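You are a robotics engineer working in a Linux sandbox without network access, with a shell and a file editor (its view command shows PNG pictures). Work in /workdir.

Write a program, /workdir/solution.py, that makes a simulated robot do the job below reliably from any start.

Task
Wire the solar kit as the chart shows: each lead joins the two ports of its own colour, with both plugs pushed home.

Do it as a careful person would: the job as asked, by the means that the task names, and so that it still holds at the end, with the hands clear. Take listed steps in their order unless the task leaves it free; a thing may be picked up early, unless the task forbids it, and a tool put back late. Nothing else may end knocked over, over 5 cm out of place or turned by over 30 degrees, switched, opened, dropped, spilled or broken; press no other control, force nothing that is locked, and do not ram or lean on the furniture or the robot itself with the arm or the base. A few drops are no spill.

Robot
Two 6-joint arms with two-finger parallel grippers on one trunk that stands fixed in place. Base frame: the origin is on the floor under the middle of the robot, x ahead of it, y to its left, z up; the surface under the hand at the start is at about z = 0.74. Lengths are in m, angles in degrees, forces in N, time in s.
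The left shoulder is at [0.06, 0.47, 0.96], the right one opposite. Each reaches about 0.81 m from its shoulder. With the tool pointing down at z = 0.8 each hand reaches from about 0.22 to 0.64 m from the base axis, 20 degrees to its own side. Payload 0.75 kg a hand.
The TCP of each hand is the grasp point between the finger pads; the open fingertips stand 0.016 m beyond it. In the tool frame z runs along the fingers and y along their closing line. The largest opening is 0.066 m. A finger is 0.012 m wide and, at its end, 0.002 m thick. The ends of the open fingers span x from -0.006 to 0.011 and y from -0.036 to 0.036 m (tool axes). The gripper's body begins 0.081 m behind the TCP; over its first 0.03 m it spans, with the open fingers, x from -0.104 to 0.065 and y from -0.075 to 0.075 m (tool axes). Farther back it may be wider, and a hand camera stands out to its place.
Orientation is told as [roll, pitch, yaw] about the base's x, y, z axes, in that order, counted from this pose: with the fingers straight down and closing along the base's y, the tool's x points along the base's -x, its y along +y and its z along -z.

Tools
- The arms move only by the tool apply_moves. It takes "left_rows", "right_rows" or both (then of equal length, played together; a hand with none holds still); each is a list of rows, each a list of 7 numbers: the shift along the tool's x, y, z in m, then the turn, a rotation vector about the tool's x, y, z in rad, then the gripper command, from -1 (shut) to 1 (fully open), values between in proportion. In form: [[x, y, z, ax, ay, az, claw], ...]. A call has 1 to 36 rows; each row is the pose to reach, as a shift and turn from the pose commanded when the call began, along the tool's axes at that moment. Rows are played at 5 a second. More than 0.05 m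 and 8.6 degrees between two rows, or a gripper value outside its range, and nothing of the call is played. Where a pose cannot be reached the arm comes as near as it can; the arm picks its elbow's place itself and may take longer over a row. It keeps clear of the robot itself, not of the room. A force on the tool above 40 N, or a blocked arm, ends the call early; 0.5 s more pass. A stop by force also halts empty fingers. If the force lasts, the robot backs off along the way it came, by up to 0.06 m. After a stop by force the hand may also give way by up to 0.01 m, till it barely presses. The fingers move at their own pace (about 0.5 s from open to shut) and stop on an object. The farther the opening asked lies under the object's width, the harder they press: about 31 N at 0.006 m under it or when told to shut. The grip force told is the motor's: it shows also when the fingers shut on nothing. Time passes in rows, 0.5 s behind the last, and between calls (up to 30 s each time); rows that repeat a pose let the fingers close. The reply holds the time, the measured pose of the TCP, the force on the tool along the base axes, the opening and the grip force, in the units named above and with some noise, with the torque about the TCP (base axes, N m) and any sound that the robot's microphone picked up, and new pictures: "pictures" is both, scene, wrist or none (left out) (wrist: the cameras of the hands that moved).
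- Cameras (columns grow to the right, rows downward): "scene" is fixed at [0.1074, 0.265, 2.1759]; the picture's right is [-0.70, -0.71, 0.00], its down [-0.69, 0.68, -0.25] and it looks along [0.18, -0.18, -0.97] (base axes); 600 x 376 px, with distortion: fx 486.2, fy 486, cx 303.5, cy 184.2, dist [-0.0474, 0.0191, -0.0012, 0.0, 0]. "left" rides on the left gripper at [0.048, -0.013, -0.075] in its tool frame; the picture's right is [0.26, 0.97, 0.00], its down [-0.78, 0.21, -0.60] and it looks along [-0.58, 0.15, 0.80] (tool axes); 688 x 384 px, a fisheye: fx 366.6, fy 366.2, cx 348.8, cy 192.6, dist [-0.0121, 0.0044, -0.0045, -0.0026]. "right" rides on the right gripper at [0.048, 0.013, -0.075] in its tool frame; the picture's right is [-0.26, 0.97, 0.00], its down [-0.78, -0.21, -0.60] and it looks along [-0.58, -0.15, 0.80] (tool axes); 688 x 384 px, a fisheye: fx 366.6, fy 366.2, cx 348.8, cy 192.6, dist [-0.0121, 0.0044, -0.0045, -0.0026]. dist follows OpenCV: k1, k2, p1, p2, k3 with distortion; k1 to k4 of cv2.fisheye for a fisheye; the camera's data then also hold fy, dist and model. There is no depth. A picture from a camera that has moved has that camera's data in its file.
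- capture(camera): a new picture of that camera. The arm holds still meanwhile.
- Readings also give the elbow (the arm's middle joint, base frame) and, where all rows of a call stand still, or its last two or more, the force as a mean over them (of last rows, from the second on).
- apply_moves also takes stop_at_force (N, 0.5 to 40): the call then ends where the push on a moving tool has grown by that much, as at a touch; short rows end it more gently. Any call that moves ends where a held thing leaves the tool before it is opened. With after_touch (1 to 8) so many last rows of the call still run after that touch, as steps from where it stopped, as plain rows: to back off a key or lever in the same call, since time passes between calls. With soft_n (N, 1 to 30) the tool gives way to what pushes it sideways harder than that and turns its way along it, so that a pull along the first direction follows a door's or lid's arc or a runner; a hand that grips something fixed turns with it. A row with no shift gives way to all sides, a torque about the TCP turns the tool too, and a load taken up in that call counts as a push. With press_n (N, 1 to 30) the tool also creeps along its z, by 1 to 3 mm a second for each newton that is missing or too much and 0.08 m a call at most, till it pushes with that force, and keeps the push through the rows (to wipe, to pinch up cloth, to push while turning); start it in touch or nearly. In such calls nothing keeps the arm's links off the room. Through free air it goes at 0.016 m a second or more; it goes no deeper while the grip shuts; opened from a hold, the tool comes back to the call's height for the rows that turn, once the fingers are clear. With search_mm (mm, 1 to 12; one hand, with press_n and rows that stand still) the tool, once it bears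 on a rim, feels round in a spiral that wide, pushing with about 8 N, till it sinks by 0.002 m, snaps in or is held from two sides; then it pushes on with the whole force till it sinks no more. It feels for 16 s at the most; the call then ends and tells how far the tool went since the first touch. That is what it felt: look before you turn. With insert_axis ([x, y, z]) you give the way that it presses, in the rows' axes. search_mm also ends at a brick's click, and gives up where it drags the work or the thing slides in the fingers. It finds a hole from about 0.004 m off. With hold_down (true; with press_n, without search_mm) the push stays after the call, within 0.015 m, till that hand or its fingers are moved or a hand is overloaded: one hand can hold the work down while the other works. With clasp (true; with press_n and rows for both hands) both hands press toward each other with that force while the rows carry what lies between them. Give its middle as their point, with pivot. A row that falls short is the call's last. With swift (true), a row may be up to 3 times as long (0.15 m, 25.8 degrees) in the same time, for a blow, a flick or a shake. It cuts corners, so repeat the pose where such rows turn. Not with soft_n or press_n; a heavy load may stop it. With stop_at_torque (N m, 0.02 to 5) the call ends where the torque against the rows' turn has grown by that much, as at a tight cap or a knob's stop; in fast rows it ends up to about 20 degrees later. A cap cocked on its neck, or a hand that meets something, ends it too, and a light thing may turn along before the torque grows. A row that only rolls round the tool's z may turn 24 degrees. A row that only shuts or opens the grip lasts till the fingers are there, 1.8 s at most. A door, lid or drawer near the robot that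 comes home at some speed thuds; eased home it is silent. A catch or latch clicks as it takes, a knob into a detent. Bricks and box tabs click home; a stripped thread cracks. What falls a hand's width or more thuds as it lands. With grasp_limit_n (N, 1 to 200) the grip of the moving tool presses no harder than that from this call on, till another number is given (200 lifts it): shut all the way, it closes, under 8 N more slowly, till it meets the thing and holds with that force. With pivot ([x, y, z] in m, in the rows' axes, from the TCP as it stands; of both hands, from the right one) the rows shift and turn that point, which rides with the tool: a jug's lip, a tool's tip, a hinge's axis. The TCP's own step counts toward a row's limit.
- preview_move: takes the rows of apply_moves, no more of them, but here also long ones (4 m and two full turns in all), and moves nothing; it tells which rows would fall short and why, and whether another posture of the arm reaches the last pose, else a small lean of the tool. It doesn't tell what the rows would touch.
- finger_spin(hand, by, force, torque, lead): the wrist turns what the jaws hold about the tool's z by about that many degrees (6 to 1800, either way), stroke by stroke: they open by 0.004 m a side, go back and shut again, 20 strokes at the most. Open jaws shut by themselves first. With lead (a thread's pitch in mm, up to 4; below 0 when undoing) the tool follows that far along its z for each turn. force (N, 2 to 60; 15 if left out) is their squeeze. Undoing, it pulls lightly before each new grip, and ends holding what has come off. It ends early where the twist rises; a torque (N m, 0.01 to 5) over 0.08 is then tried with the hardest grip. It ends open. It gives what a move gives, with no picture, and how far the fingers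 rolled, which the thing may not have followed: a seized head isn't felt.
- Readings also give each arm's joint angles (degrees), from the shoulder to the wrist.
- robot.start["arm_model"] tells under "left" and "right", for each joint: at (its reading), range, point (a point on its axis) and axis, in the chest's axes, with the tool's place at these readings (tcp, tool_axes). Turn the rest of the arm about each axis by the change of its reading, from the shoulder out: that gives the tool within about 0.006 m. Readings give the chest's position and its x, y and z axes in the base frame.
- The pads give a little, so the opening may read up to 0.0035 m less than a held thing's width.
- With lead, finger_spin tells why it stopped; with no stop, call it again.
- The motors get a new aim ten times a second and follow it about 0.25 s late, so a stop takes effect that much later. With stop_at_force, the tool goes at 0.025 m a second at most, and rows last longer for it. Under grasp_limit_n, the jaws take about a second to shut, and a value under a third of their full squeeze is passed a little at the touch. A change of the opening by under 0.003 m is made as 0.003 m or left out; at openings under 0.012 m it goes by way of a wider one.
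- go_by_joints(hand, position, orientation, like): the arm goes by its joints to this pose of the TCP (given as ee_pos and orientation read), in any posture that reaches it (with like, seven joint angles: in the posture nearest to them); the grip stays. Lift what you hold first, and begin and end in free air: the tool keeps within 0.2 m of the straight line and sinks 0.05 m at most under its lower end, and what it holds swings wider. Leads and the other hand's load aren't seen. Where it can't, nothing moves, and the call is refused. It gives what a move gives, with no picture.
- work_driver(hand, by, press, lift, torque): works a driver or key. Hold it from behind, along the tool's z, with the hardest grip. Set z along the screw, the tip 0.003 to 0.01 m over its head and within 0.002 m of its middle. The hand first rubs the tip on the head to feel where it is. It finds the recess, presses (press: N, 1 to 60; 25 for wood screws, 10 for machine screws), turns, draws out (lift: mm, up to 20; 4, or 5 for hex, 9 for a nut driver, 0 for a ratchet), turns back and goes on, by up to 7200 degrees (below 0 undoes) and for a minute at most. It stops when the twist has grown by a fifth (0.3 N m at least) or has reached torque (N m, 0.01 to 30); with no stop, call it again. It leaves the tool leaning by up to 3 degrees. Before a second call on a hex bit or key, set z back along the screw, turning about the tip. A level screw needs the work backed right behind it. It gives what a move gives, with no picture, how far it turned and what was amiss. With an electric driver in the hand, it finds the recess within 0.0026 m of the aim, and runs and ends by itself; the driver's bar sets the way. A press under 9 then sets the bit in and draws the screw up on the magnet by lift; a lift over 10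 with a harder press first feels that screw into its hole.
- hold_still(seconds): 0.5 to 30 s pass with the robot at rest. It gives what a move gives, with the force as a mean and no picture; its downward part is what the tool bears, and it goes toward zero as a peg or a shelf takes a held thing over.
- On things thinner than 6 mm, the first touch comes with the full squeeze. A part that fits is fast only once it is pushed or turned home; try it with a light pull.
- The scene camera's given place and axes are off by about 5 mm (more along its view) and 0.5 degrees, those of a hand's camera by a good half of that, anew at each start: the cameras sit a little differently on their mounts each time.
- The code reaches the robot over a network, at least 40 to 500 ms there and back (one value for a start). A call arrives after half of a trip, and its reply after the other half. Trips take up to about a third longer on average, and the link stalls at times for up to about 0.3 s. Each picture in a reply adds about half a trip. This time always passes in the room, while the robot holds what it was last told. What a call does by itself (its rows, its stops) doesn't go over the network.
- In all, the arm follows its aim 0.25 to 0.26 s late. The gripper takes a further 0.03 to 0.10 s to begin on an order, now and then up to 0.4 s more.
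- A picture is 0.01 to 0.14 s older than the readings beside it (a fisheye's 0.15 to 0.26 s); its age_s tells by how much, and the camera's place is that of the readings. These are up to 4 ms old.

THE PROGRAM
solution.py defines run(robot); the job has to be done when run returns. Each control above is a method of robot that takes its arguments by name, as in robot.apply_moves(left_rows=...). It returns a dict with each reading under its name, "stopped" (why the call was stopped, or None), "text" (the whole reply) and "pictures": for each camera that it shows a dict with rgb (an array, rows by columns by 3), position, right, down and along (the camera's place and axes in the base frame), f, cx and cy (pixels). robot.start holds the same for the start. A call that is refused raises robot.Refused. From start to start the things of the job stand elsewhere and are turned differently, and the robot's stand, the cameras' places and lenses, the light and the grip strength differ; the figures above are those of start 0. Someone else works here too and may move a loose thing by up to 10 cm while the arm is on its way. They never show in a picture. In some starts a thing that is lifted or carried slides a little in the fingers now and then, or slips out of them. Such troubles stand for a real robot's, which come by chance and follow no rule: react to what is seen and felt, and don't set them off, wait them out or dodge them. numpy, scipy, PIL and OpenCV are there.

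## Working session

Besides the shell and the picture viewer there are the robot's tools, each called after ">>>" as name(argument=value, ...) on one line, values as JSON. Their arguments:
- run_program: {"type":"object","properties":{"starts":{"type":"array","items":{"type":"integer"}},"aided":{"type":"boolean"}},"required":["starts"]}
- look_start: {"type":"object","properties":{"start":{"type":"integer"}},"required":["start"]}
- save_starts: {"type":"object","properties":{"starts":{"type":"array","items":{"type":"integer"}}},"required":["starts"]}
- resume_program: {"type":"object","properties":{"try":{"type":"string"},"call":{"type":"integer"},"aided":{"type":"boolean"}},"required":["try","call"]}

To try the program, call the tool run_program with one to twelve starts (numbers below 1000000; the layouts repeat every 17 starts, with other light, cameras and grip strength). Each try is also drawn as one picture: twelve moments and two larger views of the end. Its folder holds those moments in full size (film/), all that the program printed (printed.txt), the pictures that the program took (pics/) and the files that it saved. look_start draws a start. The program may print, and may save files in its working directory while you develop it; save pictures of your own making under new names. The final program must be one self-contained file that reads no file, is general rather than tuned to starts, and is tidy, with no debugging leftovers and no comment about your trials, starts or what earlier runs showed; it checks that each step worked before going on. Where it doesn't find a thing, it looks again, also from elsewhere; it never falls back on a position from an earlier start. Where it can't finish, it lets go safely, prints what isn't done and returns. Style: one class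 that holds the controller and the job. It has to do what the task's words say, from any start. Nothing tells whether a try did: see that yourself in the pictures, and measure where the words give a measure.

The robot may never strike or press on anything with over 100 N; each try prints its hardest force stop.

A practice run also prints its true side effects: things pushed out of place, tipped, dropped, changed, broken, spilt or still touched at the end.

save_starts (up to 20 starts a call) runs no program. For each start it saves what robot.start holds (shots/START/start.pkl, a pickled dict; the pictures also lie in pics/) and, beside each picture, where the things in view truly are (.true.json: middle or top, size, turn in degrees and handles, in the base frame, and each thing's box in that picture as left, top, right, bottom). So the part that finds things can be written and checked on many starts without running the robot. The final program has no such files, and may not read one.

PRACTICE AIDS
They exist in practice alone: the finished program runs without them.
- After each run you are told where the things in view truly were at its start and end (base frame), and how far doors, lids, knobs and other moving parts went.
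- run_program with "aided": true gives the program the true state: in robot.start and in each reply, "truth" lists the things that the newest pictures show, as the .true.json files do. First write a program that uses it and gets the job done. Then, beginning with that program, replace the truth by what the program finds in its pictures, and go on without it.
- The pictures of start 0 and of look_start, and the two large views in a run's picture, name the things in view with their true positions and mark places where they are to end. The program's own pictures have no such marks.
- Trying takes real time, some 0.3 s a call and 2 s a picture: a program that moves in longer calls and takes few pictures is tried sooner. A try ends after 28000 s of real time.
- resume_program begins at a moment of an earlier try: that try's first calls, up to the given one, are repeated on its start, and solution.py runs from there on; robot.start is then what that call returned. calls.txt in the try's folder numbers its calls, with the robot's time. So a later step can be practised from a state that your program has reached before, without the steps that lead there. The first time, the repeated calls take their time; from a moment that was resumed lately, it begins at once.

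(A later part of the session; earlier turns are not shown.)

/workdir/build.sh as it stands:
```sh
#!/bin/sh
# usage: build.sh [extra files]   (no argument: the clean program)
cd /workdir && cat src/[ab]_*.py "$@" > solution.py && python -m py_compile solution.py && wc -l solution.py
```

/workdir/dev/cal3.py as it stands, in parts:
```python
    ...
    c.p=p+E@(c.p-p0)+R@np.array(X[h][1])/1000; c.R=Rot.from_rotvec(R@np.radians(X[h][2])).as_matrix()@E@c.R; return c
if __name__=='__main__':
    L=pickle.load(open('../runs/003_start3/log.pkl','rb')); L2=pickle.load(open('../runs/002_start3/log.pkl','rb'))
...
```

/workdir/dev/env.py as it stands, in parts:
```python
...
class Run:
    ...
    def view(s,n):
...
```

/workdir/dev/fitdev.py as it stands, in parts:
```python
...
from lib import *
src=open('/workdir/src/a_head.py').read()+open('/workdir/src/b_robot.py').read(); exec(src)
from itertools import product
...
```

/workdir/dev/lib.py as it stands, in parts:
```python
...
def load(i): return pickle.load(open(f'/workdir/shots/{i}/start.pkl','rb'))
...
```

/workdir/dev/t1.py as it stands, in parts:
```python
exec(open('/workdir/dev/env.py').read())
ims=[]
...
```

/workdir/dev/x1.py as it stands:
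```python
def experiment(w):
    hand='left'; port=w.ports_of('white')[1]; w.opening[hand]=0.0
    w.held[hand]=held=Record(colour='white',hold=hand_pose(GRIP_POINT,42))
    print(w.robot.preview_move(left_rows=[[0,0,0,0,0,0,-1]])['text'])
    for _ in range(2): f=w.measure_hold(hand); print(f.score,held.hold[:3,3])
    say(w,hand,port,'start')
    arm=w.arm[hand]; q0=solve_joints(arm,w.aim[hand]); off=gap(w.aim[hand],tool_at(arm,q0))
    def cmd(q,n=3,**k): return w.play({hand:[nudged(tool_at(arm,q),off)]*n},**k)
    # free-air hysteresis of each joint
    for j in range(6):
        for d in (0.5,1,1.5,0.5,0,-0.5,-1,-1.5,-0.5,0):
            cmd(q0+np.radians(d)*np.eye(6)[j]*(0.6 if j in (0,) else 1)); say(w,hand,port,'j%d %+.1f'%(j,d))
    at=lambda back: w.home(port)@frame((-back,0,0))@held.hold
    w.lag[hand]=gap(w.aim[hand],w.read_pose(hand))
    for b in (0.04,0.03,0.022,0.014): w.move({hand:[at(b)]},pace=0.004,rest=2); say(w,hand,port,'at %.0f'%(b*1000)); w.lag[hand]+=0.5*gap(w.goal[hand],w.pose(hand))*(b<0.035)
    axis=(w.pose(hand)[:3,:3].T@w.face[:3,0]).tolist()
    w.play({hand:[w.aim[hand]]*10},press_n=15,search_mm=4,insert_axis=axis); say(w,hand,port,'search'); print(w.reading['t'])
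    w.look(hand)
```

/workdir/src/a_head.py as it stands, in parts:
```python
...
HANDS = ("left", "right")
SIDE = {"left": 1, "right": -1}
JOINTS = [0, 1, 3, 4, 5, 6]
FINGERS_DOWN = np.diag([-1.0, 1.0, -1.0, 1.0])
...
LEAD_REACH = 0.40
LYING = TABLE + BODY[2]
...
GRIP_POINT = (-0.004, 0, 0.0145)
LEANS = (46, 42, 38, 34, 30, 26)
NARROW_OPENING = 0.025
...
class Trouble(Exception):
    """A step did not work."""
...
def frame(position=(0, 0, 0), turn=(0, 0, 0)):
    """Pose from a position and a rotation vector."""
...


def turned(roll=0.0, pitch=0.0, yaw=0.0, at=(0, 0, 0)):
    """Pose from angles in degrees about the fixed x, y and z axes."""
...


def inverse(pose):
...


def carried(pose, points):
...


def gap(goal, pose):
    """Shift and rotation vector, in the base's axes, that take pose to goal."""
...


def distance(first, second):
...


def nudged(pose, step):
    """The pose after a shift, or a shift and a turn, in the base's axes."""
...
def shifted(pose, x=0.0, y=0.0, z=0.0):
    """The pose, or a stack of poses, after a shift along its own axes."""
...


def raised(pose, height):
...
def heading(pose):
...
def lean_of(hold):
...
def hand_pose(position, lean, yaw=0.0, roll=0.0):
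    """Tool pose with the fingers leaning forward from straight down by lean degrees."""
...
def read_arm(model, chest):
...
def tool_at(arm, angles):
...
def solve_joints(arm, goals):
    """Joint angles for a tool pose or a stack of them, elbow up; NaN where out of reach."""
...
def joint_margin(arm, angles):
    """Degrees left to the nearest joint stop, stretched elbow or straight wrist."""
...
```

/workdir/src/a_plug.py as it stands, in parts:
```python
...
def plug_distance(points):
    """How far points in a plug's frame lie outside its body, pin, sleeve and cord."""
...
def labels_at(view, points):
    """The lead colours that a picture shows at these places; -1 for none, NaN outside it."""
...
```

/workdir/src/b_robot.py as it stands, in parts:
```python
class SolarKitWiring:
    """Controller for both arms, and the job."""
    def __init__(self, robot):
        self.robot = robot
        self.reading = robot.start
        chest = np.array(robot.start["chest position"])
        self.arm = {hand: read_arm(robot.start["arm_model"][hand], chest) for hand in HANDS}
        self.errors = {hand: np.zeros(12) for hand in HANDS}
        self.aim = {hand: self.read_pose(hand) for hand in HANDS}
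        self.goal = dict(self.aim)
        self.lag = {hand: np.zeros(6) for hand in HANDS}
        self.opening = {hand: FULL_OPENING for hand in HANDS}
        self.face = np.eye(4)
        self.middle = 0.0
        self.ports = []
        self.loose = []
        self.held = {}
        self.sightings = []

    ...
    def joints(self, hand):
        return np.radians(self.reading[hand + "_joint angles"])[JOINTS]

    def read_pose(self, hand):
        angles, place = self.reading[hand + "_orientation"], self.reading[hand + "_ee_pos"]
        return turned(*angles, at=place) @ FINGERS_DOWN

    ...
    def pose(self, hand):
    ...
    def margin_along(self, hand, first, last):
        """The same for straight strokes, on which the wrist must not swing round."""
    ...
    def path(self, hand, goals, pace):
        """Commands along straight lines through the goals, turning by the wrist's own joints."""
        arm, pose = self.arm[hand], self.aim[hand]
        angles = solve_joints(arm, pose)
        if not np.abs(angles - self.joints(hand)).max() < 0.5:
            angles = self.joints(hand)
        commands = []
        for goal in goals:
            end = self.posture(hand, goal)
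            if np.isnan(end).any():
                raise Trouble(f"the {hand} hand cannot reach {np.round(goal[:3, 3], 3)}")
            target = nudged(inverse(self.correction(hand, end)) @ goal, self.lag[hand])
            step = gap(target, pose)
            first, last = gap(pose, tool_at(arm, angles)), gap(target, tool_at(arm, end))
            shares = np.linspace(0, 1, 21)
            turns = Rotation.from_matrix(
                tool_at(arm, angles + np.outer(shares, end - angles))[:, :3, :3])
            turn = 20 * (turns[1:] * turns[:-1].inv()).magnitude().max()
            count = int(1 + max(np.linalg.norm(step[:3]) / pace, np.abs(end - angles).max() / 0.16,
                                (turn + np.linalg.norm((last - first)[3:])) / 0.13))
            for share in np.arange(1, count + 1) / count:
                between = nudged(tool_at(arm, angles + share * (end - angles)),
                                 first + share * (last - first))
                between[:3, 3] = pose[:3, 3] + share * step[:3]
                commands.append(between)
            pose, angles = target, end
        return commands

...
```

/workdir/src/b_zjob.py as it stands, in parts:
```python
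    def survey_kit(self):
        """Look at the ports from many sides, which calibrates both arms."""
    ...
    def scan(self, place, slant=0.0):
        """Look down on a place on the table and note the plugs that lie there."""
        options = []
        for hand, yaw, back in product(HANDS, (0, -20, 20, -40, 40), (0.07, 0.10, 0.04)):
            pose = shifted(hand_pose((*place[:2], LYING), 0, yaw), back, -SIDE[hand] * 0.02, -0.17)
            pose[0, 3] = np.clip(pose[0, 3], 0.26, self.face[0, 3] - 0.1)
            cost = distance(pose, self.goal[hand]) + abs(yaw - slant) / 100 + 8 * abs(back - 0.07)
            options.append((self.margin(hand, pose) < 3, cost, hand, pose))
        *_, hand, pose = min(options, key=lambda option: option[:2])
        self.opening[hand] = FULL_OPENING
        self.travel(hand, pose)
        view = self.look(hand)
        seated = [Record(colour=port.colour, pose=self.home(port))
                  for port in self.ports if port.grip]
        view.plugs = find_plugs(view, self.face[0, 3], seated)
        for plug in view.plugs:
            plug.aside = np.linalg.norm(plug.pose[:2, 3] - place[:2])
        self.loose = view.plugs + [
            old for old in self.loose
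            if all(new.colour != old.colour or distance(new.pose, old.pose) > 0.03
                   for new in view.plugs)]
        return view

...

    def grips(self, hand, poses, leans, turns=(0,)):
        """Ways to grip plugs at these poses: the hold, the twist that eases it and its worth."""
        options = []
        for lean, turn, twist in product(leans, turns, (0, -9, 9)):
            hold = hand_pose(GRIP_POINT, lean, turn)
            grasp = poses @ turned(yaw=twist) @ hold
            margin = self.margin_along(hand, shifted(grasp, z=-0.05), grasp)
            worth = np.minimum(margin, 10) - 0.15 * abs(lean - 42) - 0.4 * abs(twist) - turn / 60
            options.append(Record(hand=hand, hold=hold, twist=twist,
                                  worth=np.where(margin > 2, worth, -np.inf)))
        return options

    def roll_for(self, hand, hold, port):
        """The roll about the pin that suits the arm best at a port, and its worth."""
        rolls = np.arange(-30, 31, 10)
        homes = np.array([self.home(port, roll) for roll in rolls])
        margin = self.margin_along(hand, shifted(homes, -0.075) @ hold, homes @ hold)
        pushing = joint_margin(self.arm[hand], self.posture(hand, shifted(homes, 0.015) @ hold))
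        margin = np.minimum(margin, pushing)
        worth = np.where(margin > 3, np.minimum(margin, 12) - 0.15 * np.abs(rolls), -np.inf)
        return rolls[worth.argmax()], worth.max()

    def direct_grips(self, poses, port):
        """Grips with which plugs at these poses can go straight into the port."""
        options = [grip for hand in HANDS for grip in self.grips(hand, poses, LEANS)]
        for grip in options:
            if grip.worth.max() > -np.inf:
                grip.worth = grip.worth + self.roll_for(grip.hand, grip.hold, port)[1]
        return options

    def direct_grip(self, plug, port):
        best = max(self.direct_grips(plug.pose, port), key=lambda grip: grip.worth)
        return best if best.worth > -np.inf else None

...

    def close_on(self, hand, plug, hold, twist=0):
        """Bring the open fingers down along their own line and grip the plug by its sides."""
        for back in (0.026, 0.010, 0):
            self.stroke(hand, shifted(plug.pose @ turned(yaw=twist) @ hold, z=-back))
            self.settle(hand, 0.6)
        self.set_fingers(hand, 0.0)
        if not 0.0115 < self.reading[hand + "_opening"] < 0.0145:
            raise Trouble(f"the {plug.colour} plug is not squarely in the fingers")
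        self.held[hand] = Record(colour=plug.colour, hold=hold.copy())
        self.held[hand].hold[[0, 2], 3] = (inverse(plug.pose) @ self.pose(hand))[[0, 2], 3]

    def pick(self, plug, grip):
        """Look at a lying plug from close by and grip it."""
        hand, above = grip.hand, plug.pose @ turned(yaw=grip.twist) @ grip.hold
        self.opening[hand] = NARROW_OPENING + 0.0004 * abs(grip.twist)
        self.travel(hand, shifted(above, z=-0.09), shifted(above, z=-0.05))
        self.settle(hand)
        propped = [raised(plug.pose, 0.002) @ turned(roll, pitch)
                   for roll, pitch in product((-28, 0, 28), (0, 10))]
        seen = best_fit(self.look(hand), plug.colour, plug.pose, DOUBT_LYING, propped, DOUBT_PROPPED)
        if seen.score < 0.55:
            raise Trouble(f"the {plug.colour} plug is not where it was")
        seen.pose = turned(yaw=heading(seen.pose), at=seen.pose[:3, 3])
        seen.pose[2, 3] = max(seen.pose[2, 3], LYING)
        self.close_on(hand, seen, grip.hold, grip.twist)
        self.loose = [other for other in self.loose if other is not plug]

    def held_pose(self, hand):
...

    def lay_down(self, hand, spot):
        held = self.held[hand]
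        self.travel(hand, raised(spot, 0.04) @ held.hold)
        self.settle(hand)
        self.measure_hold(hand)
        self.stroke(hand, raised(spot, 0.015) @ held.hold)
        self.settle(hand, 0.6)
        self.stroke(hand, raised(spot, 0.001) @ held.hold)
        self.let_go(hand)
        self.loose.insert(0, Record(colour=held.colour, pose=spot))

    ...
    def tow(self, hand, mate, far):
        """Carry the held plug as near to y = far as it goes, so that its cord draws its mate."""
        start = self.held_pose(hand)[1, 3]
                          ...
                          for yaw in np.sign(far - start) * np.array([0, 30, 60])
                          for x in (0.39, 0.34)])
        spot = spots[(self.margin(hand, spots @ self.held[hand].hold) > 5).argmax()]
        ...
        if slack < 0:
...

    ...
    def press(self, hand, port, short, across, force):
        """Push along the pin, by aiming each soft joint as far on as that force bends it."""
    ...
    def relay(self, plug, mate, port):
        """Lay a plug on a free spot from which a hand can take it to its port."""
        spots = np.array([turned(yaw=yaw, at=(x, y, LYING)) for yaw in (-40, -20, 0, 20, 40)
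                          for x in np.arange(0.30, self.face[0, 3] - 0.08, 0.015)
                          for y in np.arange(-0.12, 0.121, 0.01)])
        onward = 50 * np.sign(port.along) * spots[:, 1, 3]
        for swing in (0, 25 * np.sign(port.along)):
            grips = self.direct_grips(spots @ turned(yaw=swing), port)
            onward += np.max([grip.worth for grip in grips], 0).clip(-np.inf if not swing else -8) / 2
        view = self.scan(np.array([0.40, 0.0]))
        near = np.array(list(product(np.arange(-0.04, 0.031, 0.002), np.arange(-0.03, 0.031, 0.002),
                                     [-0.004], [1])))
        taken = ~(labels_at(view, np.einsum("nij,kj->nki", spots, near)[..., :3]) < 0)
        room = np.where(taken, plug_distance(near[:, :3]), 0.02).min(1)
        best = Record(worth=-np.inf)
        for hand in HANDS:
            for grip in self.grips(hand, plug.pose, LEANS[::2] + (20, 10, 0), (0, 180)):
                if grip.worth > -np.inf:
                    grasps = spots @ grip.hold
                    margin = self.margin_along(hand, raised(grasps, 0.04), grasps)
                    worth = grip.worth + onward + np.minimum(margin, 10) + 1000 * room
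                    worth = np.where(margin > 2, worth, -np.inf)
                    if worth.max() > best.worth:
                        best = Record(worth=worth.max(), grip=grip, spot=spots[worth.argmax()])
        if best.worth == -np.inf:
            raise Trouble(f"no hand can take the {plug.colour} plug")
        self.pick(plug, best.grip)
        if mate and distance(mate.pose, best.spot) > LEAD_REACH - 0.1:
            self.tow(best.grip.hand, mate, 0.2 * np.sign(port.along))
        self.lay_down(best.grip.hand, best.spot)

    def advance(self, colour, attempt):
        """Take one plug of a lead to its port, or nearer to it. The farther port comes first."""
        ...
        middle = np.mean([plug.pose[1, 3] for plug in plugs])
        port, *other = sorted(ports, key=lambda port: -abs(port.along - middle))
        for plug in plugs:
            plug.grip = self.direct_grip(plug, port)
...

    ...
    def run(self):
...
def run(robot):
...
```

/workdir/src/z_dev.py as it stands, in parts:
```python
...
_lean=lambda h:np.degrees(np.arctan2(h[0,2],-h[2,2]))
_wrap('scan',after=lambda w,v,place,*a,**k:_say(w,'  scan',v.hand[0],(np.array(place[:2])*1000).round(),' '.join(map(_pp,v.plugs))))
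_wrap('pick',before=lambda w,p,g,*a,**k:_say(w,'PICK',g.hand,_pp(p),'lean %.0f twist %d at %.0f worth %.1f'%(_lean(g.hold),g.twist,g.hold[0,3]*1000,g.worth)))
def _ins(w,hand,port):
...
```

```bash
cd /workdir && cat > dev/dry.py <<'E'
# kinematic dry run with stubbed vision: python dev/dry.py START...
exec(open('/workdir/dev/env.py').read())
import traceback
PORTS=[('yellow',385),('red',277),('white',185),('yellow',108),('red',72),('white',36),('orange',0),('green',-36),('blue',-72),('purple',-108),('orange',-175),('green',-255),('blue',-337),('purple',-412)]
class Refused(Exception): pass
class Dry:
    Refused=Refused
    def __init__(s,i):
        s.start=load(i); s.rng=r=np.random.default_rng(i); chest=np.array(s.start['chest position'])
        s.arm={h:read_arm(s.start['arm_model'][h],chest) for h in HANDS}
        s.q={h:np.radians(s.start[h+'_joint angles'])[JOINTS] for h in HANDS}; s.pose={h:tool_at(s.arm[h],s.q[h]) for h in HANDS}
        s.open={h:0.066 for h in HANDS}; s.t=0; s.n=0; s.pics=0; s.held={}; s.plugs=[]; s.notes=[]
        s.face=turned(yaw=r.uniform(-1.5,1.5),at=(r.uniform(0.525,0.555),0,0.782)); s.mid=r.uniform(-0.025,0.025)
        s.ports=[Record(colour=c,along=y/1000+s.mid) for c,y in PORTS]
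        for c,y in zip(('green','yellow','purple','white','red','blue','orange'),np.linspace(0.39,-0.39,7)):
            base=turned(yaw=r.uniform(-28,28),at=(r.uniform(0.38,0.48),y+r.uniform(-0.05,0.05),LYING))
            a,b=[Record(colour=c,pose=shifted(base,y=d),seated=False) for d in (0.03,-0.03)]; a.mate=b; b.mate=a; s.plugs+=[a,b]
    def reply(s,text='',stopped=None):
        r=dict(t=s.t,text=text,stopped=stopped)
        for h in HANDS:
            q=np.zeros(7); q[JOINTS]=np.degrees(s.q[h]); p=s.pose[h]
            r.update({h+'_joint angles':q,h+'_ee_pos':p[:3,3],h+'_orientation':Rotation.from_matrix((p@FINGERS_DOWN)[:3,:3]).as_euler('xyz',degrees=True),h+'_force':np.zeros(3),h+'_opening':s.open[h]})
        return r
    def apply_moves(s,**k):
        text=''; s.n+=1
        for h in HANDS:
            rows=k.get(h+'_rows')
            if not rows: continue
            assert len(rows)<=36; P=[s.pose[h]]+[s.pose[h]@frame(r[:3],r[3:6]) for r in rows]
            for a,b in zip(P,P[1:]):
                g=gap(b,a)
                if np.linalg.norm(g[:3])>0.05 or np.linalg.norm(g[3:])>np.radians(8.6): raise Refused('step too long')
            Q=solve_joints(s.arm[h],np.array(P)); bad=np.isnan(Q).any(1)|(Q<s.arm[h].range[:,0]).any(1)|(Q>s.arm[h].range[:,1]).any(1)
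            if bad.any(): s.notes.append('%d rows unreachable %s %s'%(bad.sum(),h,np.round(P[bad.argmax()][:3,3],3)))
            if np.nan_to_num(np.abs(np.diff(Q,axis=0))).max()>0.6: s.notes.append('joint jump %s %s %s'%(h,np.round(P[-1][:3,3],3),[f.name for f in traceback.extract_stack()[-7:-2]]))
            s.pose[h]=P[-1]; s.q[h]=Q[-1] if not bad[-1] else s.q[h]; want=(rows[-1][6]+1)/2*0.066
            if want<0.01 and h not in s.held:
                p=min(s.plugs,key=lambda p:distance(p.pose,s.pose[h]))
                if distance(p.pose,s.pose[h])<0.03: s.held[h]=(p,inverse(s.pose[h])@p.pose)
            if want>0.016 and h in s.held:
                p,_=s.held.pop(h)
                if not p.seated:
                    d=p.mate.pose[:3,3]-p.pose[:3,3]; p.pose=turned(yaw=heading(p.pose)-np.clip(d[1]*90,-35,35)*s.rng.uniform(0.5,1.2),at=(*p.pose[:2,3],LYING))
            s.open[h]=0.0129 if h in s.held else want
            if h in s.held:
                p,rel=s.held[h]
                for T in P:
                    p.pose=T@rel; d=p.mate.pose[:3,3]-p.pose[:3,3]; L=np.linalg.norm(d)
                    if L>0.40:
                        if p.mate.seated: s.notes.append('CORD TAUT %s %.3f'%(p.colour,L))
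                        else: p.mate.pose=turned(yaw=np.clip(np.degrees(np.arctan2(d[1],d[0])),-80,80)+s.rng.uniform(-10,10),at=(*(p.pose[:2,3]+d[:2]*0.40/L),LYING))
        s.t+=0.5+0.2*len(rows or k['left_rows'])+0.4
        return s.reply(text)
def patch(w,D):
    def look(hand,at_ports=False):
        D.pics+=1; return Record(hand=hand,tool=D.pose[hand])
    def survey(): 
        w.face=D.face; w.ports=[Record(colour=p.colour,along=p.along,index=i,seen=3,roll=0,grip=None,home=False) for i,p in enumerate(D.ports)]; w.middle=D.mid; D.pics+=14; D.t+=33
    def push(hand,port,aim):
        p=D.held[hand][0]; p.seated=True; w.press(hand,port,0,aim,0); D.t+=8; return True,0.0,aim
    def find_plugs(view,front,seated):
        c=carried(view.tool,(-0.07,0,0.17))
        return [Record(colour=p.colour,pose=p.pose.copy(),score=1.0,crowding=0.0) for p in D.plugs if not p.seated and np.linalg.norm(p.pose[:3,3]-c)<0.17]
    def fit_plug(view,colour,guess,doubt):
        p=min((p for p in D.plugs if p.colour==colour),key=lambda p:distance(p.pose,guess))
        return Record(colour=colour,pose=p.pose.copy(),score=float(distance(p.pose,guess)<0.008))
    w.look=look; w.survey_kit=survey; w.push=push
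    globals().update(find_plugs=find_plugs,fit_plug=fit_plug,labels_at=lambda v,p:-np.ones(p.shape[:-1]))
    for name in ('pick','lay_down','tow','insert'):
        def wrap(f=getattr(w,name),name=name):
            def g(*a,**k):
                if name=='pick': D.story.append('%s%s(%.0f,%.0f,%.0f)L%.0f'%(a[1].hand[0].upper(),a[0].colour[:3],*(a[0].pose[:2,3]*100),heading(a[0].pose),lean_of(a[1].hold)))
                elif name=='lay_down': D.story.append('lay(%.0f,%.0f,%.0f)'%(*(a[1][:2,3]*100),heading(a[1])))
                r=f(*a,**k)
                if name=='tow': D.story.append('tow%.0f'%(w.held_pose(a[0])[1,3]*100))
                if name=='insert': D.story.append('>%.0f;'%(a[1].along*100))
                return r
            return g
        setattr(w,name,wrap())
if __name__=='__main__':
  for i in map(int,[a for a in sys.argv[1:] if a!='-v']):
    D=Dry(i); D.story=[]; w=SolarKitWiring(D); patch(w,D); t=time.process_time()
    try: w.run()
    except Exception: traceback.print_exc()
    print('start',i,'mid %.0f'%(D.mid*1000),'seated',sum(p.seated for p in D.plugs),'picks',sum(s[0] in 'LR' for s in D.story),'t %.0f calls %d pics %d cpu %.0f'%(D.t,D.n,D.pics,time.process_time()-t),D.notes[:6])
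    if '-v' in sys.argv: print(' '.join(D.story))
E
python dev/dry.py 0 1 2 3 4 5 -v
```

```text
start 0 mid -23 seated 14 picks 15 t 715 calls 260 pics 80 cpu 11 []
Lyel(46,23,6)L42 >9; Lyel(45,29,6)L42 >36; Lwhi(37,5,20)L42 >16; Rwhi(39,-1,20)L42 >1; Rblu(43,-28,-11)L42 >-9; Rblu(42,-34,-11)L42 >-36; Rora(46,-35,-21)L42 >-2; Rora(44,-40,-21)L42 >-20; Lred(48,-10,-18)L46 tow45 >25; Lred(44,7,-84)L42 >5; Rpur(47,5,24)L42 tow-52 >-43; Rpur(43,-14,72)L42 >-13; Lgre(45,40,-27)L38 tow-18 lay(33,-12,-40) Rgre(33,-12,-66)L42 tow-46 >-28; Rgre(40,-7,90)L42 >-6;
start 1 mid -18 seated 14 picks 17 t 823 calls 301 pics 90 cpu 18 []
Rblu(41,-21,-17)L42 >-9; Rblu(40,-26,-17)L46 >-35; Lyel(43,24,18)L42 >9; Lyel(41,29,18)L46 >37; Lwhi(46,1,-10)L42 >17; Lwhi(45,-5,-10)L42 >2; Rora(43,-31,-12)L42 >-2; Rora(42,-37,-12)L42 >-19; Rred(39,-11,-3)L46 lay(34,12,40) Lred(35,12,71)L42 tow45 >26; Lred(39,7,-79)L42 >5; Lpur(44,11,-26)L46 tow-20 lay(34,-12,-40) Rpur(35,-12,-61)L42 tow-52 >-43; Rpur(42,-13,88)L42 >-13; Lgre(42,36,25)L46 tow-20 lay(34,-12,-40) Rgre(35,-12,-55)L42 tow-45 >-27; Rgre(38,-7,85)L42 >-5;
no hand can take the orange plug
no hand can take the orange plug
no hand can take the orange plug
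no hand can take the orange plug
no hand can take the orange plug
no hand can take the orange plug
start 2 mid 16 seated 13 picks 15 t 787 calls 277 pics 93 cpu 28 []
Lyel(39,27,-17)L38 >40; Lyel(38,21,-17)L42 >12; Rblu(40,-25,-6)L42 >-6; Rblu(40,-31,-6)L42 >-32; Lwhi(45,2,-4)L42 >20; Lwhi(44,-4,-4)L42 >5; Rora(47,-33,1)L42 >2; Rred(47,-8,7)L46 lay(34,12,40) Lred(34,12,67)L42 tow49 >29; Lred(41,11,-86)L42 >9; Rpur(44,7,9)L42 tow-49 >-40; Rpur(40,-11,80)L42 >-9; Lgre(43,39,-23)L38 tow-18 lay(33,-12,-40) Rgre(33,-12,-56)L42 tow-42 >-24; Rgre(39,-3,76)L42 >-2;
the blue plug sits badly in the fingers
start 3 mid 15 seated 14 picks 18 t 853 calls 309 pics 93 cpu 18 ['CORD TAUT orange 0.402']
Lyel(40,25,-1)L42 >12; Lyel(40,31,-1)L42 >40; Lwhi(44,5,-4)L42 >20; Lwhi(44,-1,-4)L42 >5; Rblu(40,-28,11)L38 >-6; Rblu(41,-34,11)L38 Rblu(42,-32,-19)L42 >-32; Rred(40,-9,26)L46 lay(34,12,40) Lred(35,12,61)L42 tow49 >29; Lred(38,10,-78)L42 >9; Rora(40,-38,27)L34 >2; Rora(42,-37,-75)L42 >-16; Lpur(41,10,-22)L46 lay(34,-12,-40) Rpur(34,-12,-63)L42 tow-49 >-40; Rpur(38,-11,74)L42 >-9; Lgre(39,35,5)L38 tow-18 lay(33,-12,-40) Rgre(33,-12,-73)L42 tow-42 >-24; Rgre(37,-4,86)L42 >-2;
start 4 mid 24 seated 14 picks 16 t 781 calls 284 pics 85 cpu 14 ['CORD TAUT orange 0.403']
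Lyel(41,27,17)L42 >13; Lyel(39,33,17)L42 >41; Rblu(45,-21,-18)L42 >-5; Rblu(43,-27,-18)L46 >-31; Lwhi(46,8,-4)L42 >21; Lwhi(46,2,-4)L42 >6; Lred(48,-6,-7)L46 tow50 >30; Lred(44,11,-80)L42 >10; Rora(43,-40,25)L38 >2; Rora(45,-37,-81)L42 >-15; Lpur(47,10,2)L46 tow-20 lay(34,-12,-40) Rpur(35,-12,-59)L42 tow-49 >-39; Rpur(43,-10,89)L42 >-8; Lgre(43,35,-23)L38 tow-18 lay(33,-12,-40) Rgre(33,-12,-56)L42 tow-41 >-23; Rgre(40,-3,83)L42 >-1;
start 5 mid 1 seated 14 picks 16 t 772 calls 282 pics 85 cpu 14 ['CORD TAUT orange 0.402']
Lyel(39,24,-5)L42 >39; Lyel(38,18,-5)L42 >11; Rblu(38,-22,10)L42 >-7; Rblu(39,-28,10)L38 >-34; Lwhi(48,7,-4)L42 >19; Lwhi(48,1,-4)L42 >4; Rred(41,-10,19)L46 lay(34,12,40) Lred(34,12,64)L42 tow47 >28; Lred(41,9,-84)L42 >7; Rora(47,-40,-13)L42 >0; Rora(46,-39,-81)L42 >-17; Rpur(46,8,28)L46 tow-51 >-41; Rpur(42,-12,89)L42 >-11; Lgre(38,35,-12)L30 tow-16 lay(33,-12,-40) Rgre(33,-12,-63)L42 tow-44 >-25; Rgre(37,-5,80)L42 >-4;
```

```bash
cd /workdir && cat > dev/t2.py <<'E'
import sys; sys.argv=sys.argv[:1]
__name__='x'; exec(open('/workdir/dev/dry.py').read())
for i in (2,3):
    D=Dry(i); D.story=[]; w=SolarKitWiring(D); patch(w,D); w.survey_kit(); print('face',w.face[0,3],'mid',w.middle)
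    for p in w.ports:
        print('%-7s %4.0f'%(p.colour,p.along*1000),' | '.join(' '.join('%3d:%4.0f'%w.roll_for(h,hand_pose(GRIP_POINT,l),p) for l in (54,50,46,42,38,34,30,26)) for h in HANDS if SIDE[h]*p.along>-0.1))
print('grip map right hand, best lean feasible; rows x, cols y')
for yaw in (-135,-90,-60,-30,0,30,60,90,135,180):
    print('yaw',yaw)
    for x in (0.26,0.32,0.38,0.44,0.49):
        P=np.array([turned(yaw=yaw,at=(x,y,LYING)) for y in np.arange(0.2,-0.56,-0.04)])
        G=w.grips('right',P,(46,42,38,34,30,26,20,10,0),(0,180)); W=np.array([g.worth for g in G])
        print(' '.join('  .' if W[:,k].max()==-np.inf else '%3d'%round(lean_of(G[W[:,k].argmax()].hold)) for k in range(len(P))))
E
python dev/t2.py
```

```text
face 0.5339547343024237 mid 0.01571128702971402
yellow   401  10:  10  10:  10  10:  10  10:  10  10:  10 -30:-inf -30:-inf -30:-inf
red      293   0:  12   0:  12   0:  12   0:  12   0:  11 -30:-inf -30:-inf -30:-inf
white    201   0:  12   0:  12   0:  12   0:  12   0:  12  30:   8  30:   8 -30:-inf
yellow   124   0:  12   0:  12   0:  12   0:  12   0:  12   0:  12   0:  12   0:  12
red       88   0:  12   0:  12   0:  12   0:  12   0:  12   0:  12   0:  12   0:  12 | -30:-inf -30:-inf -30:-inf -30:-inf -30:-inf -30:-inf -30:-inf -30:-inf
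white     52   0:  12   0:  12   0:  12   0:  12   0:  12   0:  12   0:  12   0:  12 |  30:   4  30:   5  30:   6  30:   6  30:   6  30:   6  30:   6  30:   5
orange    16   0:  11   0:  11   0:  11   0:  11 -10:  10 -10:  10 -10:  10 -10:  10 |  20:   9  20:   9  20:   9  20:   9  20:   9  20:   9  20:   9  20:   9
green    -20 -20:   9 -20:   9 -20:   9 -20:   9 -20:   9 -20:   9 -20:   9 -20:   8 |   0:  11   0:  12   0:  12   0:  11   0:  11  10:  10  10:  10  10:  10
blue     -56 -30:   3 -30:   5 -30:   5 -30:   6 -30:   6 -30:   6 -30:   5 -30:   4 |   0:  12   0:  12   0:  12   0:  12   0:  12   0:  12   0:  12   0:  12
purple   -92 -30:-inf -30:-inf -30:-inf -30:-inf -30:-inf -30:-inf -30:-inf -30:-inf |   0:  12   0:  12   0:  12   0:  12   0:  12   0:  12   0:  12   0:  12
orange  -159   0:  12   0:  12   0:  12   0:  12   0:  12 -30:   8 -30:   8 -30:   8
green   -239   0:  12   0:  12   0:  12   0:  12   0:  12 -30:-inf -30:-inf -30:-inf
blue    -321 -10:  10   0:  12   0:  12   0:  12 -10:  10 -30:-inf -30:-inf -30:-inf
purple  -396 -10:  10 -10:  10 -10:  10 -10:  10 -10:  10 -30:-inf -30:-inf -30:-inf
face 0.532104315197883 mid 0.015063723260319843
yellow   400  10:  10  10:  10  10:  10  10:  10  10:  10 -30:-inf -30:-inf -30:-inf
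red      292   0:  11   0:  12   0:  12   0:  12   0:  11 -30:-inf -30:-inf -30:-inf
white    200   0:  12   0:  12   0:  12   0:  12   0:  12  30:   8  30:   8 -30:-inf
yellow   123   0:  12   0:  12   0:  12   0:  12   0:  12   0:  12   0:  12   0:  12
red       87   0:  12   0:  12   0:  12   0:  12   0:  12   0:  12   0:  12   0:  12 | -30:-inf -30:-inf -30:-inf -30:-inf -30:-inf -30:-inf -30:-inf -30:-inf
white     51   0:  12   0:  12   0:  12   0:  12   0:  12   0:  12   0:  12   0:  12 |  30:   4  30:   5  30:   6  30:   6  30:   7  30:   7  30:   6  30:   5
orange    15   0:  12   0:  12   0:  12   0:  11   0:  11 -10:  10 -10:  10 -10:  10 |  20:   9  20:   9  20:   9  20:   9  20:   9  20:   9  20:   9  20:   9
green    -21 -20:   9 -20:   9 -20:   9 -20:   9 -20:   9 -20:   9 -20:   9 -20:   9 |   0:  11   0:  12   0:  12   0:  11   0:  11  10:  10  10:  10  10:  10
blue     -57 -30:   4 -30:   5 -30:   6 -30:   6 -30:   6 -30:   6 -30:   6 -30:   5 |   0:  12   0:  12   0:  12   0:  12   0:  12   0:  12   0:  12   0:  12
purple   -93 -30:-inf -30:-inf -30:-inf -30:-inf -30:-inf -30:-inf -30:-inf -30:-inf |   0:  12   0:  12   0:  12   0:  12   0:  12   0:  12   0:  12   0:  12
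orange  -160   0:  12   0:  12   0:  12   0:  12   0:  12 -30:   8 -30:   8 -30:   8
green   -240   0:  12   0:  12   0:  12   0:  12   0:  12 -30:-inf -30:-inf -30:-inf
blue    -322 -10:  10   0:  12   0:  12   0:  12 -10:  10 -30:-inf -30:-inf -30:-inf
purple  -397 -10:  10 -10:  10 -10:  10 -10:  10 -10:  10 -30:-inf -30:-inf -30:-inf
grip map right hand, best lean feasible; rows x, cols y
yaw -135
  .   .   .   .  10  10  26  34  42  42  42  10  10  10  10  10  20  30  38
  . -42 -42 -42 -42 -42 -42 -42 -38 -38 -10 -10 -10   0  10  20  34  42  42
  . -46 -42 -42 -38 -30 -46 -26 -20 -20 -42 -42 -34 -38  26  30  30  30  26
  .   . -46 -42 -38 -34 -30 -26 -26 -42 -42 -42 -42 -42 -42 -42 -42 -42 -42
  .   .   . -46 -38 -34 -34 -30 -46 -46 -46 -46 -46 -46 -46 -46 -46 -46   .
yaw -90
-46 -42 -42 -42 -42 -42 -42 -42  42  42  42  42  38  38  42  38  38  38  38
  . -46 -42 -42 -42 -42 -42  30  38  42  42  42  42  42  42  42  42  42  42
  . -46 -46 -42 -42 -42 -42 -42  30  38  42  42  42  42  42  42  42  42  42
  .   .   . -46 -42 -42 -42 -42 -42  30  38  42  42  42  42  42  42  42  42
  .   .   .   .   .   .   .   .   .   .   .   .   .   .   .   .   .   .   .
yaw -60
  . -42 -42 -42 -42 -42 -42 -42 -42 -42 -42 -42 -42 -42 -42 -42 -38 -34 -30
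  .   . -42 -42 -42 -42  30  42  42  42  42  42  42  42  42  42  42  38  34
  .   .   . -42 -42 -42 -42  34  42  42  42  42  42  42  42  42  42  42  42
  .   .   .   .   . -10   0  20  34  42  42  42  42  42  42  42  42  42  42
  .   .   .   .   .   .   .  20  42  42  46  46  46  46   .   .   .   .   .
yaw -30
  .   .   . -38 -42 -42 -42 -42 -42 -42 -42 -42 -42 -42 -42 -34 -20 -10 -10
  .   .   .   .  10  26  26  26  26  26  26  26  26  26  26  26  26  26  26
  .   .   .   .  20  20  42  42  42  42  42  42  42  42  42  42  38  34  34
  .   .   .   .   .  38  30  42  42  42  42  42  42  42  42  42  42  42  42
  .   .   .   .   .   .  42  38  42  42  42  42  42  42  42  42  42  42  42
yaw 0
  .   .   .   0   0 -34 -42 -42 -42 -42 -42 -42 -42 -30   0   0   0   0   0
  .   .   .  30  30  30  30  30  30  30  30  30  30  30  26  26   0   0   0
  .   .   .  42  42  42  42  42  42  42  42  42  42  38  34  34  10  10  10
  .   .   .  46  42  42  42  42  42  42  42  42  42  42  38  34  34  34  38
  .   .   .   .  42  42  42  42  42  42  42  42  42  42  42  38  42  42  38
yaw 30
  .   .   .   . -10 -20 -30 -38 -42 -42 -42 -10 -10 -10   . -10 -10 -20 -26
  .  34  26  26  26  26  26  26  26  20  10  10  10  10   0  26  26  26  26
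  .  46  42  42  42  42  42  42  42  42  38  38  10  10  34  30  34  38  38
  .   .  46  42  42  42  42  46  42  42  20  20  38  42  38  38  42  42  42
  .   .   .  46  42  42  38  34  46  46  42  42  42  42  42  42  42  42  46
yaw 60
  .   .   .   .   . -20 -26 -38   . -30 -42 -42 -42 -20 -20 -26 -30 -38 -38
 46  42  38  34  30  26  20  20  38  38  34  34  34  34  34  34  34  38  42
  .  46  38  34  34  30  46  46  42  42  42  42  42  42  42  42  42  42  42
  .   .  42  38  38  34  34  46  42  42  42  42  42  42  42  42  42  42  42
  .   .   .  42  34  34  34  46  46  46   .   .   .   .   .   .   .   .   .
yaw 90
 46  42  42  42  42  42  42  42  42  42  42  42  38  38  38  38  38  38  38
 46  46  42  42  42  42  42  42  42  42  42  42  42  42  42  42  42  42  42
  .  46  42  42  42  42  42  42  42  42  42  42  42  42  42  42  42  42  42
  .   .  46  42  42  42  42  42  42  42  42  42  42  42  42  42  42  42  38
  .   .   .   .   .   .   .   .   .   .   .   .   .   .   .   .   .   .   .
yaw 135
  .   .  42  42  42  42  42  42  42  42  42  42  42  42  42  42  34  26  10
  .   .   .  42  42  42  42  42  42  42  42  42  42  42  42  42  42  42  30
  .   .   .   .  38  34  34  34  34  30  30  30  30  30  30  30  30  26  26
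  .   .   .   .   .   .  10 -34 -42 -42 -42 -42 -42 -42 -42 -42 -42 -42 -42
  .   .   .   .   .   .   . -20 -42 -46 -46 -46 -46 -46 -46 -46 -46 -46   .
yaw 180
  .   .   .   0  10  30  42  42  42  42  42  42  42  30  10  10   0   0   0
  .   .   . -34 -34 -34  30  38  42  42  42  42  42  42  10   0   0   0   0
  .   .   . -42 -42 -42 -42 -42  26  26  26  26 -42  20 -34 -34 -10 -10 -10
  .   .   .   . -42 -42 -42 -42 -42 -42 -42 -42 -42 -42 -38 -38 -38 -34 -38
  .   .   .   . -46 -42 -42 -42 -42 -42 -42 -42 -42 -42 -42 -42 -42 -46 -46
```

```bash
cd /workdir && python - <<'E'
s=open('src/a_head.py').read()
s=s.replace("LEANS = (46, 42, 38, 34, 30, 26)","LEANS = (47, 44, 40, 35, 30, 26)")
open('src/a_head.py','w').write(s)
s=open('src/b_zjob.py').read()
old=s[s.index("    def grips(self"):s.index("    def roll_for")]
new='''    def grip(self, hand, poses, lean, turn=0, twist=0, tilt=0):
        """A way to grip plugs at these poses, and its worth. A plug gripped askew lines up."""
        hold, askew = hand_pose(GRIP_POINT, lean, turn), turned(tilt, 0, twist)
        grasp = poses @ askew @ hold
        margin = self.margin_along(hand, shifted(grasp, z=-0.05), grasp)
        cost = 0.15 * abs(lean - 44) + turn / 60 + 0.4 * abs(twist) + 0.5 * abs(tilt)
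        return Record(hand=hand, hold=hold, askew=askew, opening=NARROW_OPENING + 0.0004 * abs(twist),
                      worth=np.where(margin > 2, np.minimum(margin, 10) - cost, -np.inf))

'''
s=s.replace(old,new)
old=s[s.index("        options = [grip for hand in HANDS for grip in self.grips"):s.index("    def direct_grip(self")]
new='''        options = []
        for hand, lean in product(HANDS, LEANS):
            _, onward = self.roll_for(hand, hand_pose(GRIP_POINT, lean - 2), port)
            for twist in (0, -9, 9) if onward > -np.inf else ():
                options.append(self.grip(hand, poses, lean, twist=twist))
                options[-1].worth += onward
        return options

'''
s=s.replace(old,new)
s=s.replace("def close_on(self, hand, plug, hold, twist=0):","def close_on(self, hand, plug, hold, askew=np.eye(4)):").replace("plug.pose @ turned(yaw=twist) @ hold","plug.pose @ askew @ hold")
s=s.replace('''plug.pose @ turned(yaw=grip.twist) @ grip.hold
        self.opening[hand] = NARROW_OPENING + 0.0004 * abs(grip.twist)''','''plug.pose @ grip.askew @ grip.hold
        self.opening[hand] = grip.opening''').replace("grip.hold, grip.twist)","grip.hold, grip.askew)")
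old=s[s.index("        spots = np.array([turned(yaw=yaw, at=(x, y, LYING)) for yaw in (-40"):s.index("    def advance(")]
new='''        spots = np.array([turned(yaw=yaw, at=(x, y, LYING)) for yaw in (-40, -20, 0, 20, 40)
                          for x in np.arange(0.32, self.face[0, 3] - 0.08, 0.02)
                          for y in np.arange(*np.sort([-0.1, 0.3] * np.sign([port.along])), 0.015)])
        onward = -25 * np.abs(spots[:, 1, 3] - port.along)
        for swing, least in ((0, -np.inf), (25 * np.sign(port.along), -8)):
            grips = self.direct_grips(spots @ turned(yaw=swing), port)
            onward += np.max([grip.worth for grip in grips], 0).clip(least) / 2
        ways = []
        for hand, lean, turn in product(HANDS, (44, 35, 26, 13, 0), (0, 180)):
            grip = max((self.grip(hand, plug.pose, lean, turn, twist, tilt)
                        for twist, tilt in product((0, -9, 9), (0, -25, 25))),
                       key=lambda grip: grip.worth)
            if grip.worth > -np.inf:
                margin = self.margin_along(hand, raised(spots @ grip.hold, 0.04), spots @ grip.hold)
                ways.append((grip, grip.worth + onward + np.where(margin > 2, margin, -np.inf).clip(max=10)))
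        worth = np.array([worth for _, worth in ways])
        if not np.isfinite(worth).any():
            raise Trouble(f"no hand can take the {plug.colour} plug")
        middle = np.median(spots[worth.max(0) > worth.max() - 6, 1, 3])
        worth -= 150 * clutter(self.scan(np.array([0.39, middle])), spots)
        worth -= 300 * (np.abs(spots[:, 1, 3] - middle) - 0.09).clip(0)
        way, spot = np.unravel_index(worth.argmax(), worth.shape)
        grip, spot = ways[way][0], spots[spot]
        self.pick(plug, grip)
        if mate and distance(mate.pose, spot) > LEAD_REACH - 0.1:
            self.tow(grip.hand, mate, 0.2 * np.sign(port.along))
        self.lay_down(grip.hand, spot)

'''
s=s.replace(old,new)
s=s.replace('''        port, *other = sorted(ports, key=lambda port: -abs(port.along - middle))
''','''        ports.sort(key=lambda port: -abs(port.along - middle))
        if middle * ports[-1].along > 0 and abs(ports[0].along - middle) > LEAD_REACH - 0.13:
            ports.reverse()
        port, *other = ports
''')
open('src/b_zjob.py','w').write(s)
s=open('src/a_plug.py').read()
s=s.replace('''def find_plugs(view''','''def clutter(view, spots):
    """Share of the room for a plug at each of these poses that is taken, or out of sight."""
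    near = np.array(list(product(np.arange(-0.04, 0.031, 0.002), np.arange(-0.024, 0.025, 0.002),
                                 [-0.004], [1])))
    weight = np.exp(-plug_distance(near[:, :3]).clip(0) / 0.006)
    return ~(labels_at(view, np.einsum("nij,kj->nki", spots, near)[..., :3]) < 0) @ weight / weight.sum()


def find_plugs(view''')
open('src/a_plug.py','w').write(s)
s=open('src/z_dev.py').read()
s=s.replace("'lean %.0f twist %d at %.0f worth %.1f'%(_lean(g.hold),g.twist,g.hold[0,3]*1000,g.worth)","'lean %.0f askew %s at %.0f worth %.1f'%(_lean(g.hold),np.degrees(gap(g.askew,np.eye(4))[3:]).round(),g.hold[0,3]*1000,g.worth)")
open('src/z_dev.py','w').write(s)
E
python dev/dry.py 0 1 2 3 4 5 -v;  python dev/dry.py $(seq 6 20)
```

```text
start 0 mid -23 seated 14 picks 15 t 722 calls 260 pics 80 cpu 8 ['8 rows unreachable right [ 0.35 -0.26  0.87]', "joint jump right [ 0.34 -0.46  0.86] ['g', 'tow', 'travel', 'stroke', 'move']"]
Lyel(46,23,6)L44 >9; Lyel(45,29,6)L47 >36; Lwhi(37,5,20)L44 >16; Rwhi(39,-1,20)L44 >1; Rblu(43,-28,-11)L44 >-9; Rblu(42,-34,-11)L47 >-36; Rora(46,-35,-21)L44 >-20; Rora(44,-40,-21)L44 >-2; Lred(48,-10,-18)L47 tow45 >25; Lred(44,7,-84)L44 >5; Rpur(47,5,24)L44 tow-52 >-43; Rpur(43,-14,87)L44 >-13; Lgre(45,40,-27)L35 tow-18 lay(36,-12,-40) Rgre(36,-12,-60)L44 tow-46 >-28; Rgre(38,-8,79)L44 >-6;
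start 1 mid -18 seated 14 picks 17 t 851 calls 306 pics 90 cpu 11 ['7 rows unreachable left [0.36 0.26 0.87]', "joint jump left [0.39 0.45 0.86] ['g', 'tow', 'travel', 'stroke', 'move']", '4 rows unreachable right [ 0.37 -0.3   0.87]']
Rblu(41,-21,-17)L44 >-9; Rblu(40,-26,-17)L47 >-35; Lyel(43,24,18)L44 >9; Lyel(41,29,18)L47 >37; Lwhi(46,1,-10)L44 >17; Lwhi(45,-5,-10)L44 >2; Rora(43,-31,-12)L44 >-19; Rora(42,-37,-12)L44 >-2; Rred(39,-11,-3)L44 tow20 lay(34,14,40) Lred(34,14,73)L44 tow45 >26; Lred(39,7,-89)L44 >5; Lpur(44,11,-26)L44 tow-20 lay(36,-13,-40) Rpur(36,-14,-65)L47 tow-52 >-43; Rpur(42,-14,83)L44 >-13; Lgre(42,36,25)L44 tow-20 lay(36,-13,-40) Rgre(36,-14,-54)L44 tow-45 >-27; Rgre(38,-7,75)L44 >-5;
start 2 mid 16 seated 14 picks 16 t 788 calls 282 pics 85 cpu 8 []
Lyel(39,27,-17)L40 >40; Lyel(38,21,-17)L44 >12; Rblu(40,-25,-6)L44 >-6; Rblu(40,-31,-6)L44 >-32; Lwhi(45,2,-4)L44 >20; Lwhi(44,-4,-4)L44 >5; Rora(47,-33,1)L44 >-16; Rora(47,-39,1)L40 >2; Rred(47,-8,7)L44 lay(36,12,40) Lred(36,13,57)L44 tow49 >29; Lred(43,11,-87)L44 >9; Rpur(44,7,9)L44 tow-49 >-40; Rpur(42,-11,80)L44 >-9; Lgre(43,39,-23)L35 tow-18 lay(34,-10,-40) Rgre(34,-11,-55)L44 tow-42 >-24; Rgre(39,-3,76)L44 >-2;
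start 3 mid 15 seated 14 picks 17 t 855 calls 304 pics 90 cpu 11 []
Lyel(40,25,-1)L44 >12; Lyel(40,31,-1)L40 >40; Lwhi(44,5,-4)L44 >20; Lwhi(44,-1,-4)L44 >5; Rblu(40,-28,11)L40 >-6; Rblu(41,-34,11)L40 >-32; Rred(40,-9,26)L44 lay(36,12,40) Lred(36,13,67)L44 tow49 >29; Lred(40,10,-86)L44 >9; Rora(40,-38,27)L40 >-16; Rora(42,-44,27)L35 >2; Lpur(41,10,-22)L44 tow-20 lay(36,-13,-40) Rpur(36,-13,-67)L44 tow-49 >-40; Rpur(40,-11,73)L44 >-9; Lgre(39,35,5)L35 tow-18 lay(36,-12,-40) Rgre(36,-12,-62)L44 tow-42 >-24; Rgre(38,-4,75)L44 >-2;
start 4 mid 24 seated 14 picks 16 t 800 calls 286 pics 85 cpu 9 []
Lyel(41,27,17)L44 >13; Lyel(39,33,17)L44 >41; Rblu(45,-21,-18)L44 >-5; Rblu(43,-27,-18)L47 >-31; Lwhi(46,8,-4)L44 >21; Lwhi(46,2,-4)L44 >6; Lred(48,-6,-7)L44 tow50 >30; Lred(44,11,-80)L44 >10; Rora(43,-40,25)L40 >-15; Rora(46,-45,25)L44 >2; Lpur(47,10,2)L44 tow-20 lay(36,-13,-40) Rpur(36,-13,-57)L44 tow-49 >-39; Rpur(42,-10,84)L44 >-8; Lgre(43,35,-23)L35 tow-18 lay(34,-10,-40) Rgre(34,-10,-55)L44 tow-41 >-23; Rgre(40,-3,85)L44 >-1;
start 5 mid 1 seated 14 picks 16 t 790 calls 284 pics 85 cpu 9 []
Lyel(39,24,-5)L44 >39; Lyel(38,18,-5)L44 >11; Rblu(38,-22,10)L44 >-7; Rblu(39,-28,10)L40 >-34; Lwhi(48,7,-4)L44 >19; Lwhi(48,1,-4)L44 >4; Rred(41,-10,19)L44 tow20 lay(34,14,40) Lred(34,14,66)L44 tow47 >28; Lred(40,9,-87)L44 >7; Rora(47,-40,-13)L44 >-17; Rora(46,-46,-13)L40 >0; Rpur(46,8,28)L44 tow-51 >-41; Rpur(42,-12,77)L44 >-11; Lgre(38,35,-12)L35 tow-18 lay(34,-10,-40) Rgre(34,-11,-56)L44 tow-44 >-25; Rgre(38,-5,73)L44 >-4;
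start 6 mid -7 seated 14 picks 17 t 842 calls 301 pics 90 cpu 11 []
start 7 mid 14 seated 14 picks 16 t 793 calls 280 pics 85 cpu 10 []
start 8 mid -9 seated 14 picks 15 t 735 calls 263 pics 80 cpu 8 ['3 rows unreachable right [ 0.37 -0.31  0.87]']
start 9 mid 5 seated 14 picks 16 t 779 calls 277 pics 85 cpu 10 []
start 10 mid 16 seated 14 picks 16 t 752 calls 276 pics 85 cpu 9 []
the red plug has slipped
start 11 mid 5 seated 14 picks 17 t 811 calls 289 pics 88 cpu 10 []
start 12 mid -16 seated 14 picks 15 t 749 calls 267 pics 80 cpu 8 ['6 rows unreachable right [ 0.36 -0.27  0.87]', "joint jump right [ 0.39 -0.45  0.86] ['g', 'tow', 'travel', 'stroke', 'move']"]
start 13 mid 16 seated 14 picks 16 t 776 calls 278 pics 85 cpu 10 []
start 14 mid 10 seated 14 picks 15 t 753 calls 265 pics 80 cpu 7 []
start 15 mid -8 seated 14 picks 17 t 849 calls 303 pics 90 cpu 11 ['5 rows unreachable right [ 0.36 -0.28  0.87]']
start 16 mid -20 seated 14 picks 16 t 788 calls 282 pics 85 cpu 9 ['7 rows unreachable left [0.36 0.27 0.87]', "joint jump left [0.39 0.45 0.86] ['g', 'tow', 'travel', 'stroke', 'move']", '5 rows unreachable right [ 0.35 -0.29  0.87]', "joint jump right [ 0.34 -0.46  0.86] ['g', 'tow', 'travel', 'stroke', 'move']"]
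start 17 mid 3 seated 14 picks 16 t 792 calls 284 pics 85 cpu 9 []
start 18 mid -11 seated 14 picks 16 t 795 calls 283 pics 85 cpu 9 ['6 rows unreachable right [ 0.37 -0.28  0.87]', "joint jump right [ 0.39 -0.45  0.86] ['g', 'tow', 'travel', 'stroke', 'move']"]
start 19 mid -11 seated 14 picks 16 t 779 calls 281 pics 85 cpu 9 ['5 rows unreachable right [ 0.36 -0.28  0.87]', "joint jump right [ 0.39 -0.45  0.86] ['g', 'tow', 'travel', 'stroke', 'move']"]
start 20 mid -19 seated 14 picks 17 t 857 calls 306 pics 90 cpu 11 ['5 rows unreachable left [0.36 0.28 0.87]', "joint jump left [0.39 0.45 0.86] ['g', 'tow', 'travel', 'stroke', 'move']", '7 rows unreachable right [ 0.37 -0.26  0.87]', "joint jump right [ 0.39 -0.45  0.86] ['g', 'tow', 'travel', 'stroke', 'move']"]
```

```bash
cd /workdir && python - <<'E'
s=open('src/b_robot.py').read()
old=s[s.index("            for share in np.arange(1, count + 1) / count:"):s.index("            pose, angles = target, end")]
new='''            shares = np.arange(1, count + 1) / count
            curved = np.array([nudged(tool_at(arm, angles + share * (end - angles)),
                                      first + share * (last - first)) for share in shares])
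            straight = curved.copy()
            straight[:, :3, 3] = pose[:3, 3] + np.outer(shares, step[:3])
            blocked = (joint_margin(arm, solve_joints(arm, straight[:-1])) < 0).any()
            commands += list(curved if blocked else straight)
'''
s=s.replace(old,new)
s=s.replace('''"""Commands along straight lines through the goals, turning by the wrist's own joints."""''','''"""Commands through the goals: straight where the joints allow, turning by the joints."""''')
open('src/b_robot.py','w').write(s)
s=open('src/b_zjob.py').read()
s=s.replace("for x in (0.39, 0.34)])","for x in (0.42, 0.38, 0.34)])")
open('src/b_zjob.py','w').write(s)
E
python dev/dry.py 0 1 8 12 15 16 18 19 20 && ./build.sh src/z_dev.py
```

```text
a move was refused: step too long
start 0 mid -23 seated 14 picks 16 t 750 calls 273 pics 83 cpu 8 []
a move was refused: step too long
start 1 mid -18 seated 14 picks 18 t 878 calls 319 pics 93 cpu 11 []
start 8 mid -9 seated 14 picks 15 t 734 calls 263 pics 80 cpu 8 []
a move was refused: step too long
start 12 mid -16 seated 14 picks 16 t 777 calls 280 pics 83 cpu 8 ['1 rows unreachable right [ 0.33 -0.04  0.83]']
start 15 mid -8 seated 14 picks 17 t 847 calls 303 pics 90 cpu 12 []
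start 16 mid -20 seated 14 picks 17 t 815 calls 294 pics 89 cpu 12 []
start 18 mid -11 seated 14 picks 16 t 794 calls 283 pics 85 cpu 10 []
start 19 mid -11 seated 14 picks 16 t 777 calls 281 pics 85 cpu 10 []
start 20 mid -19 seated 14 picks 17 t 854 calls 306 pics 90 cpu 12 []
1222 solution.py
```

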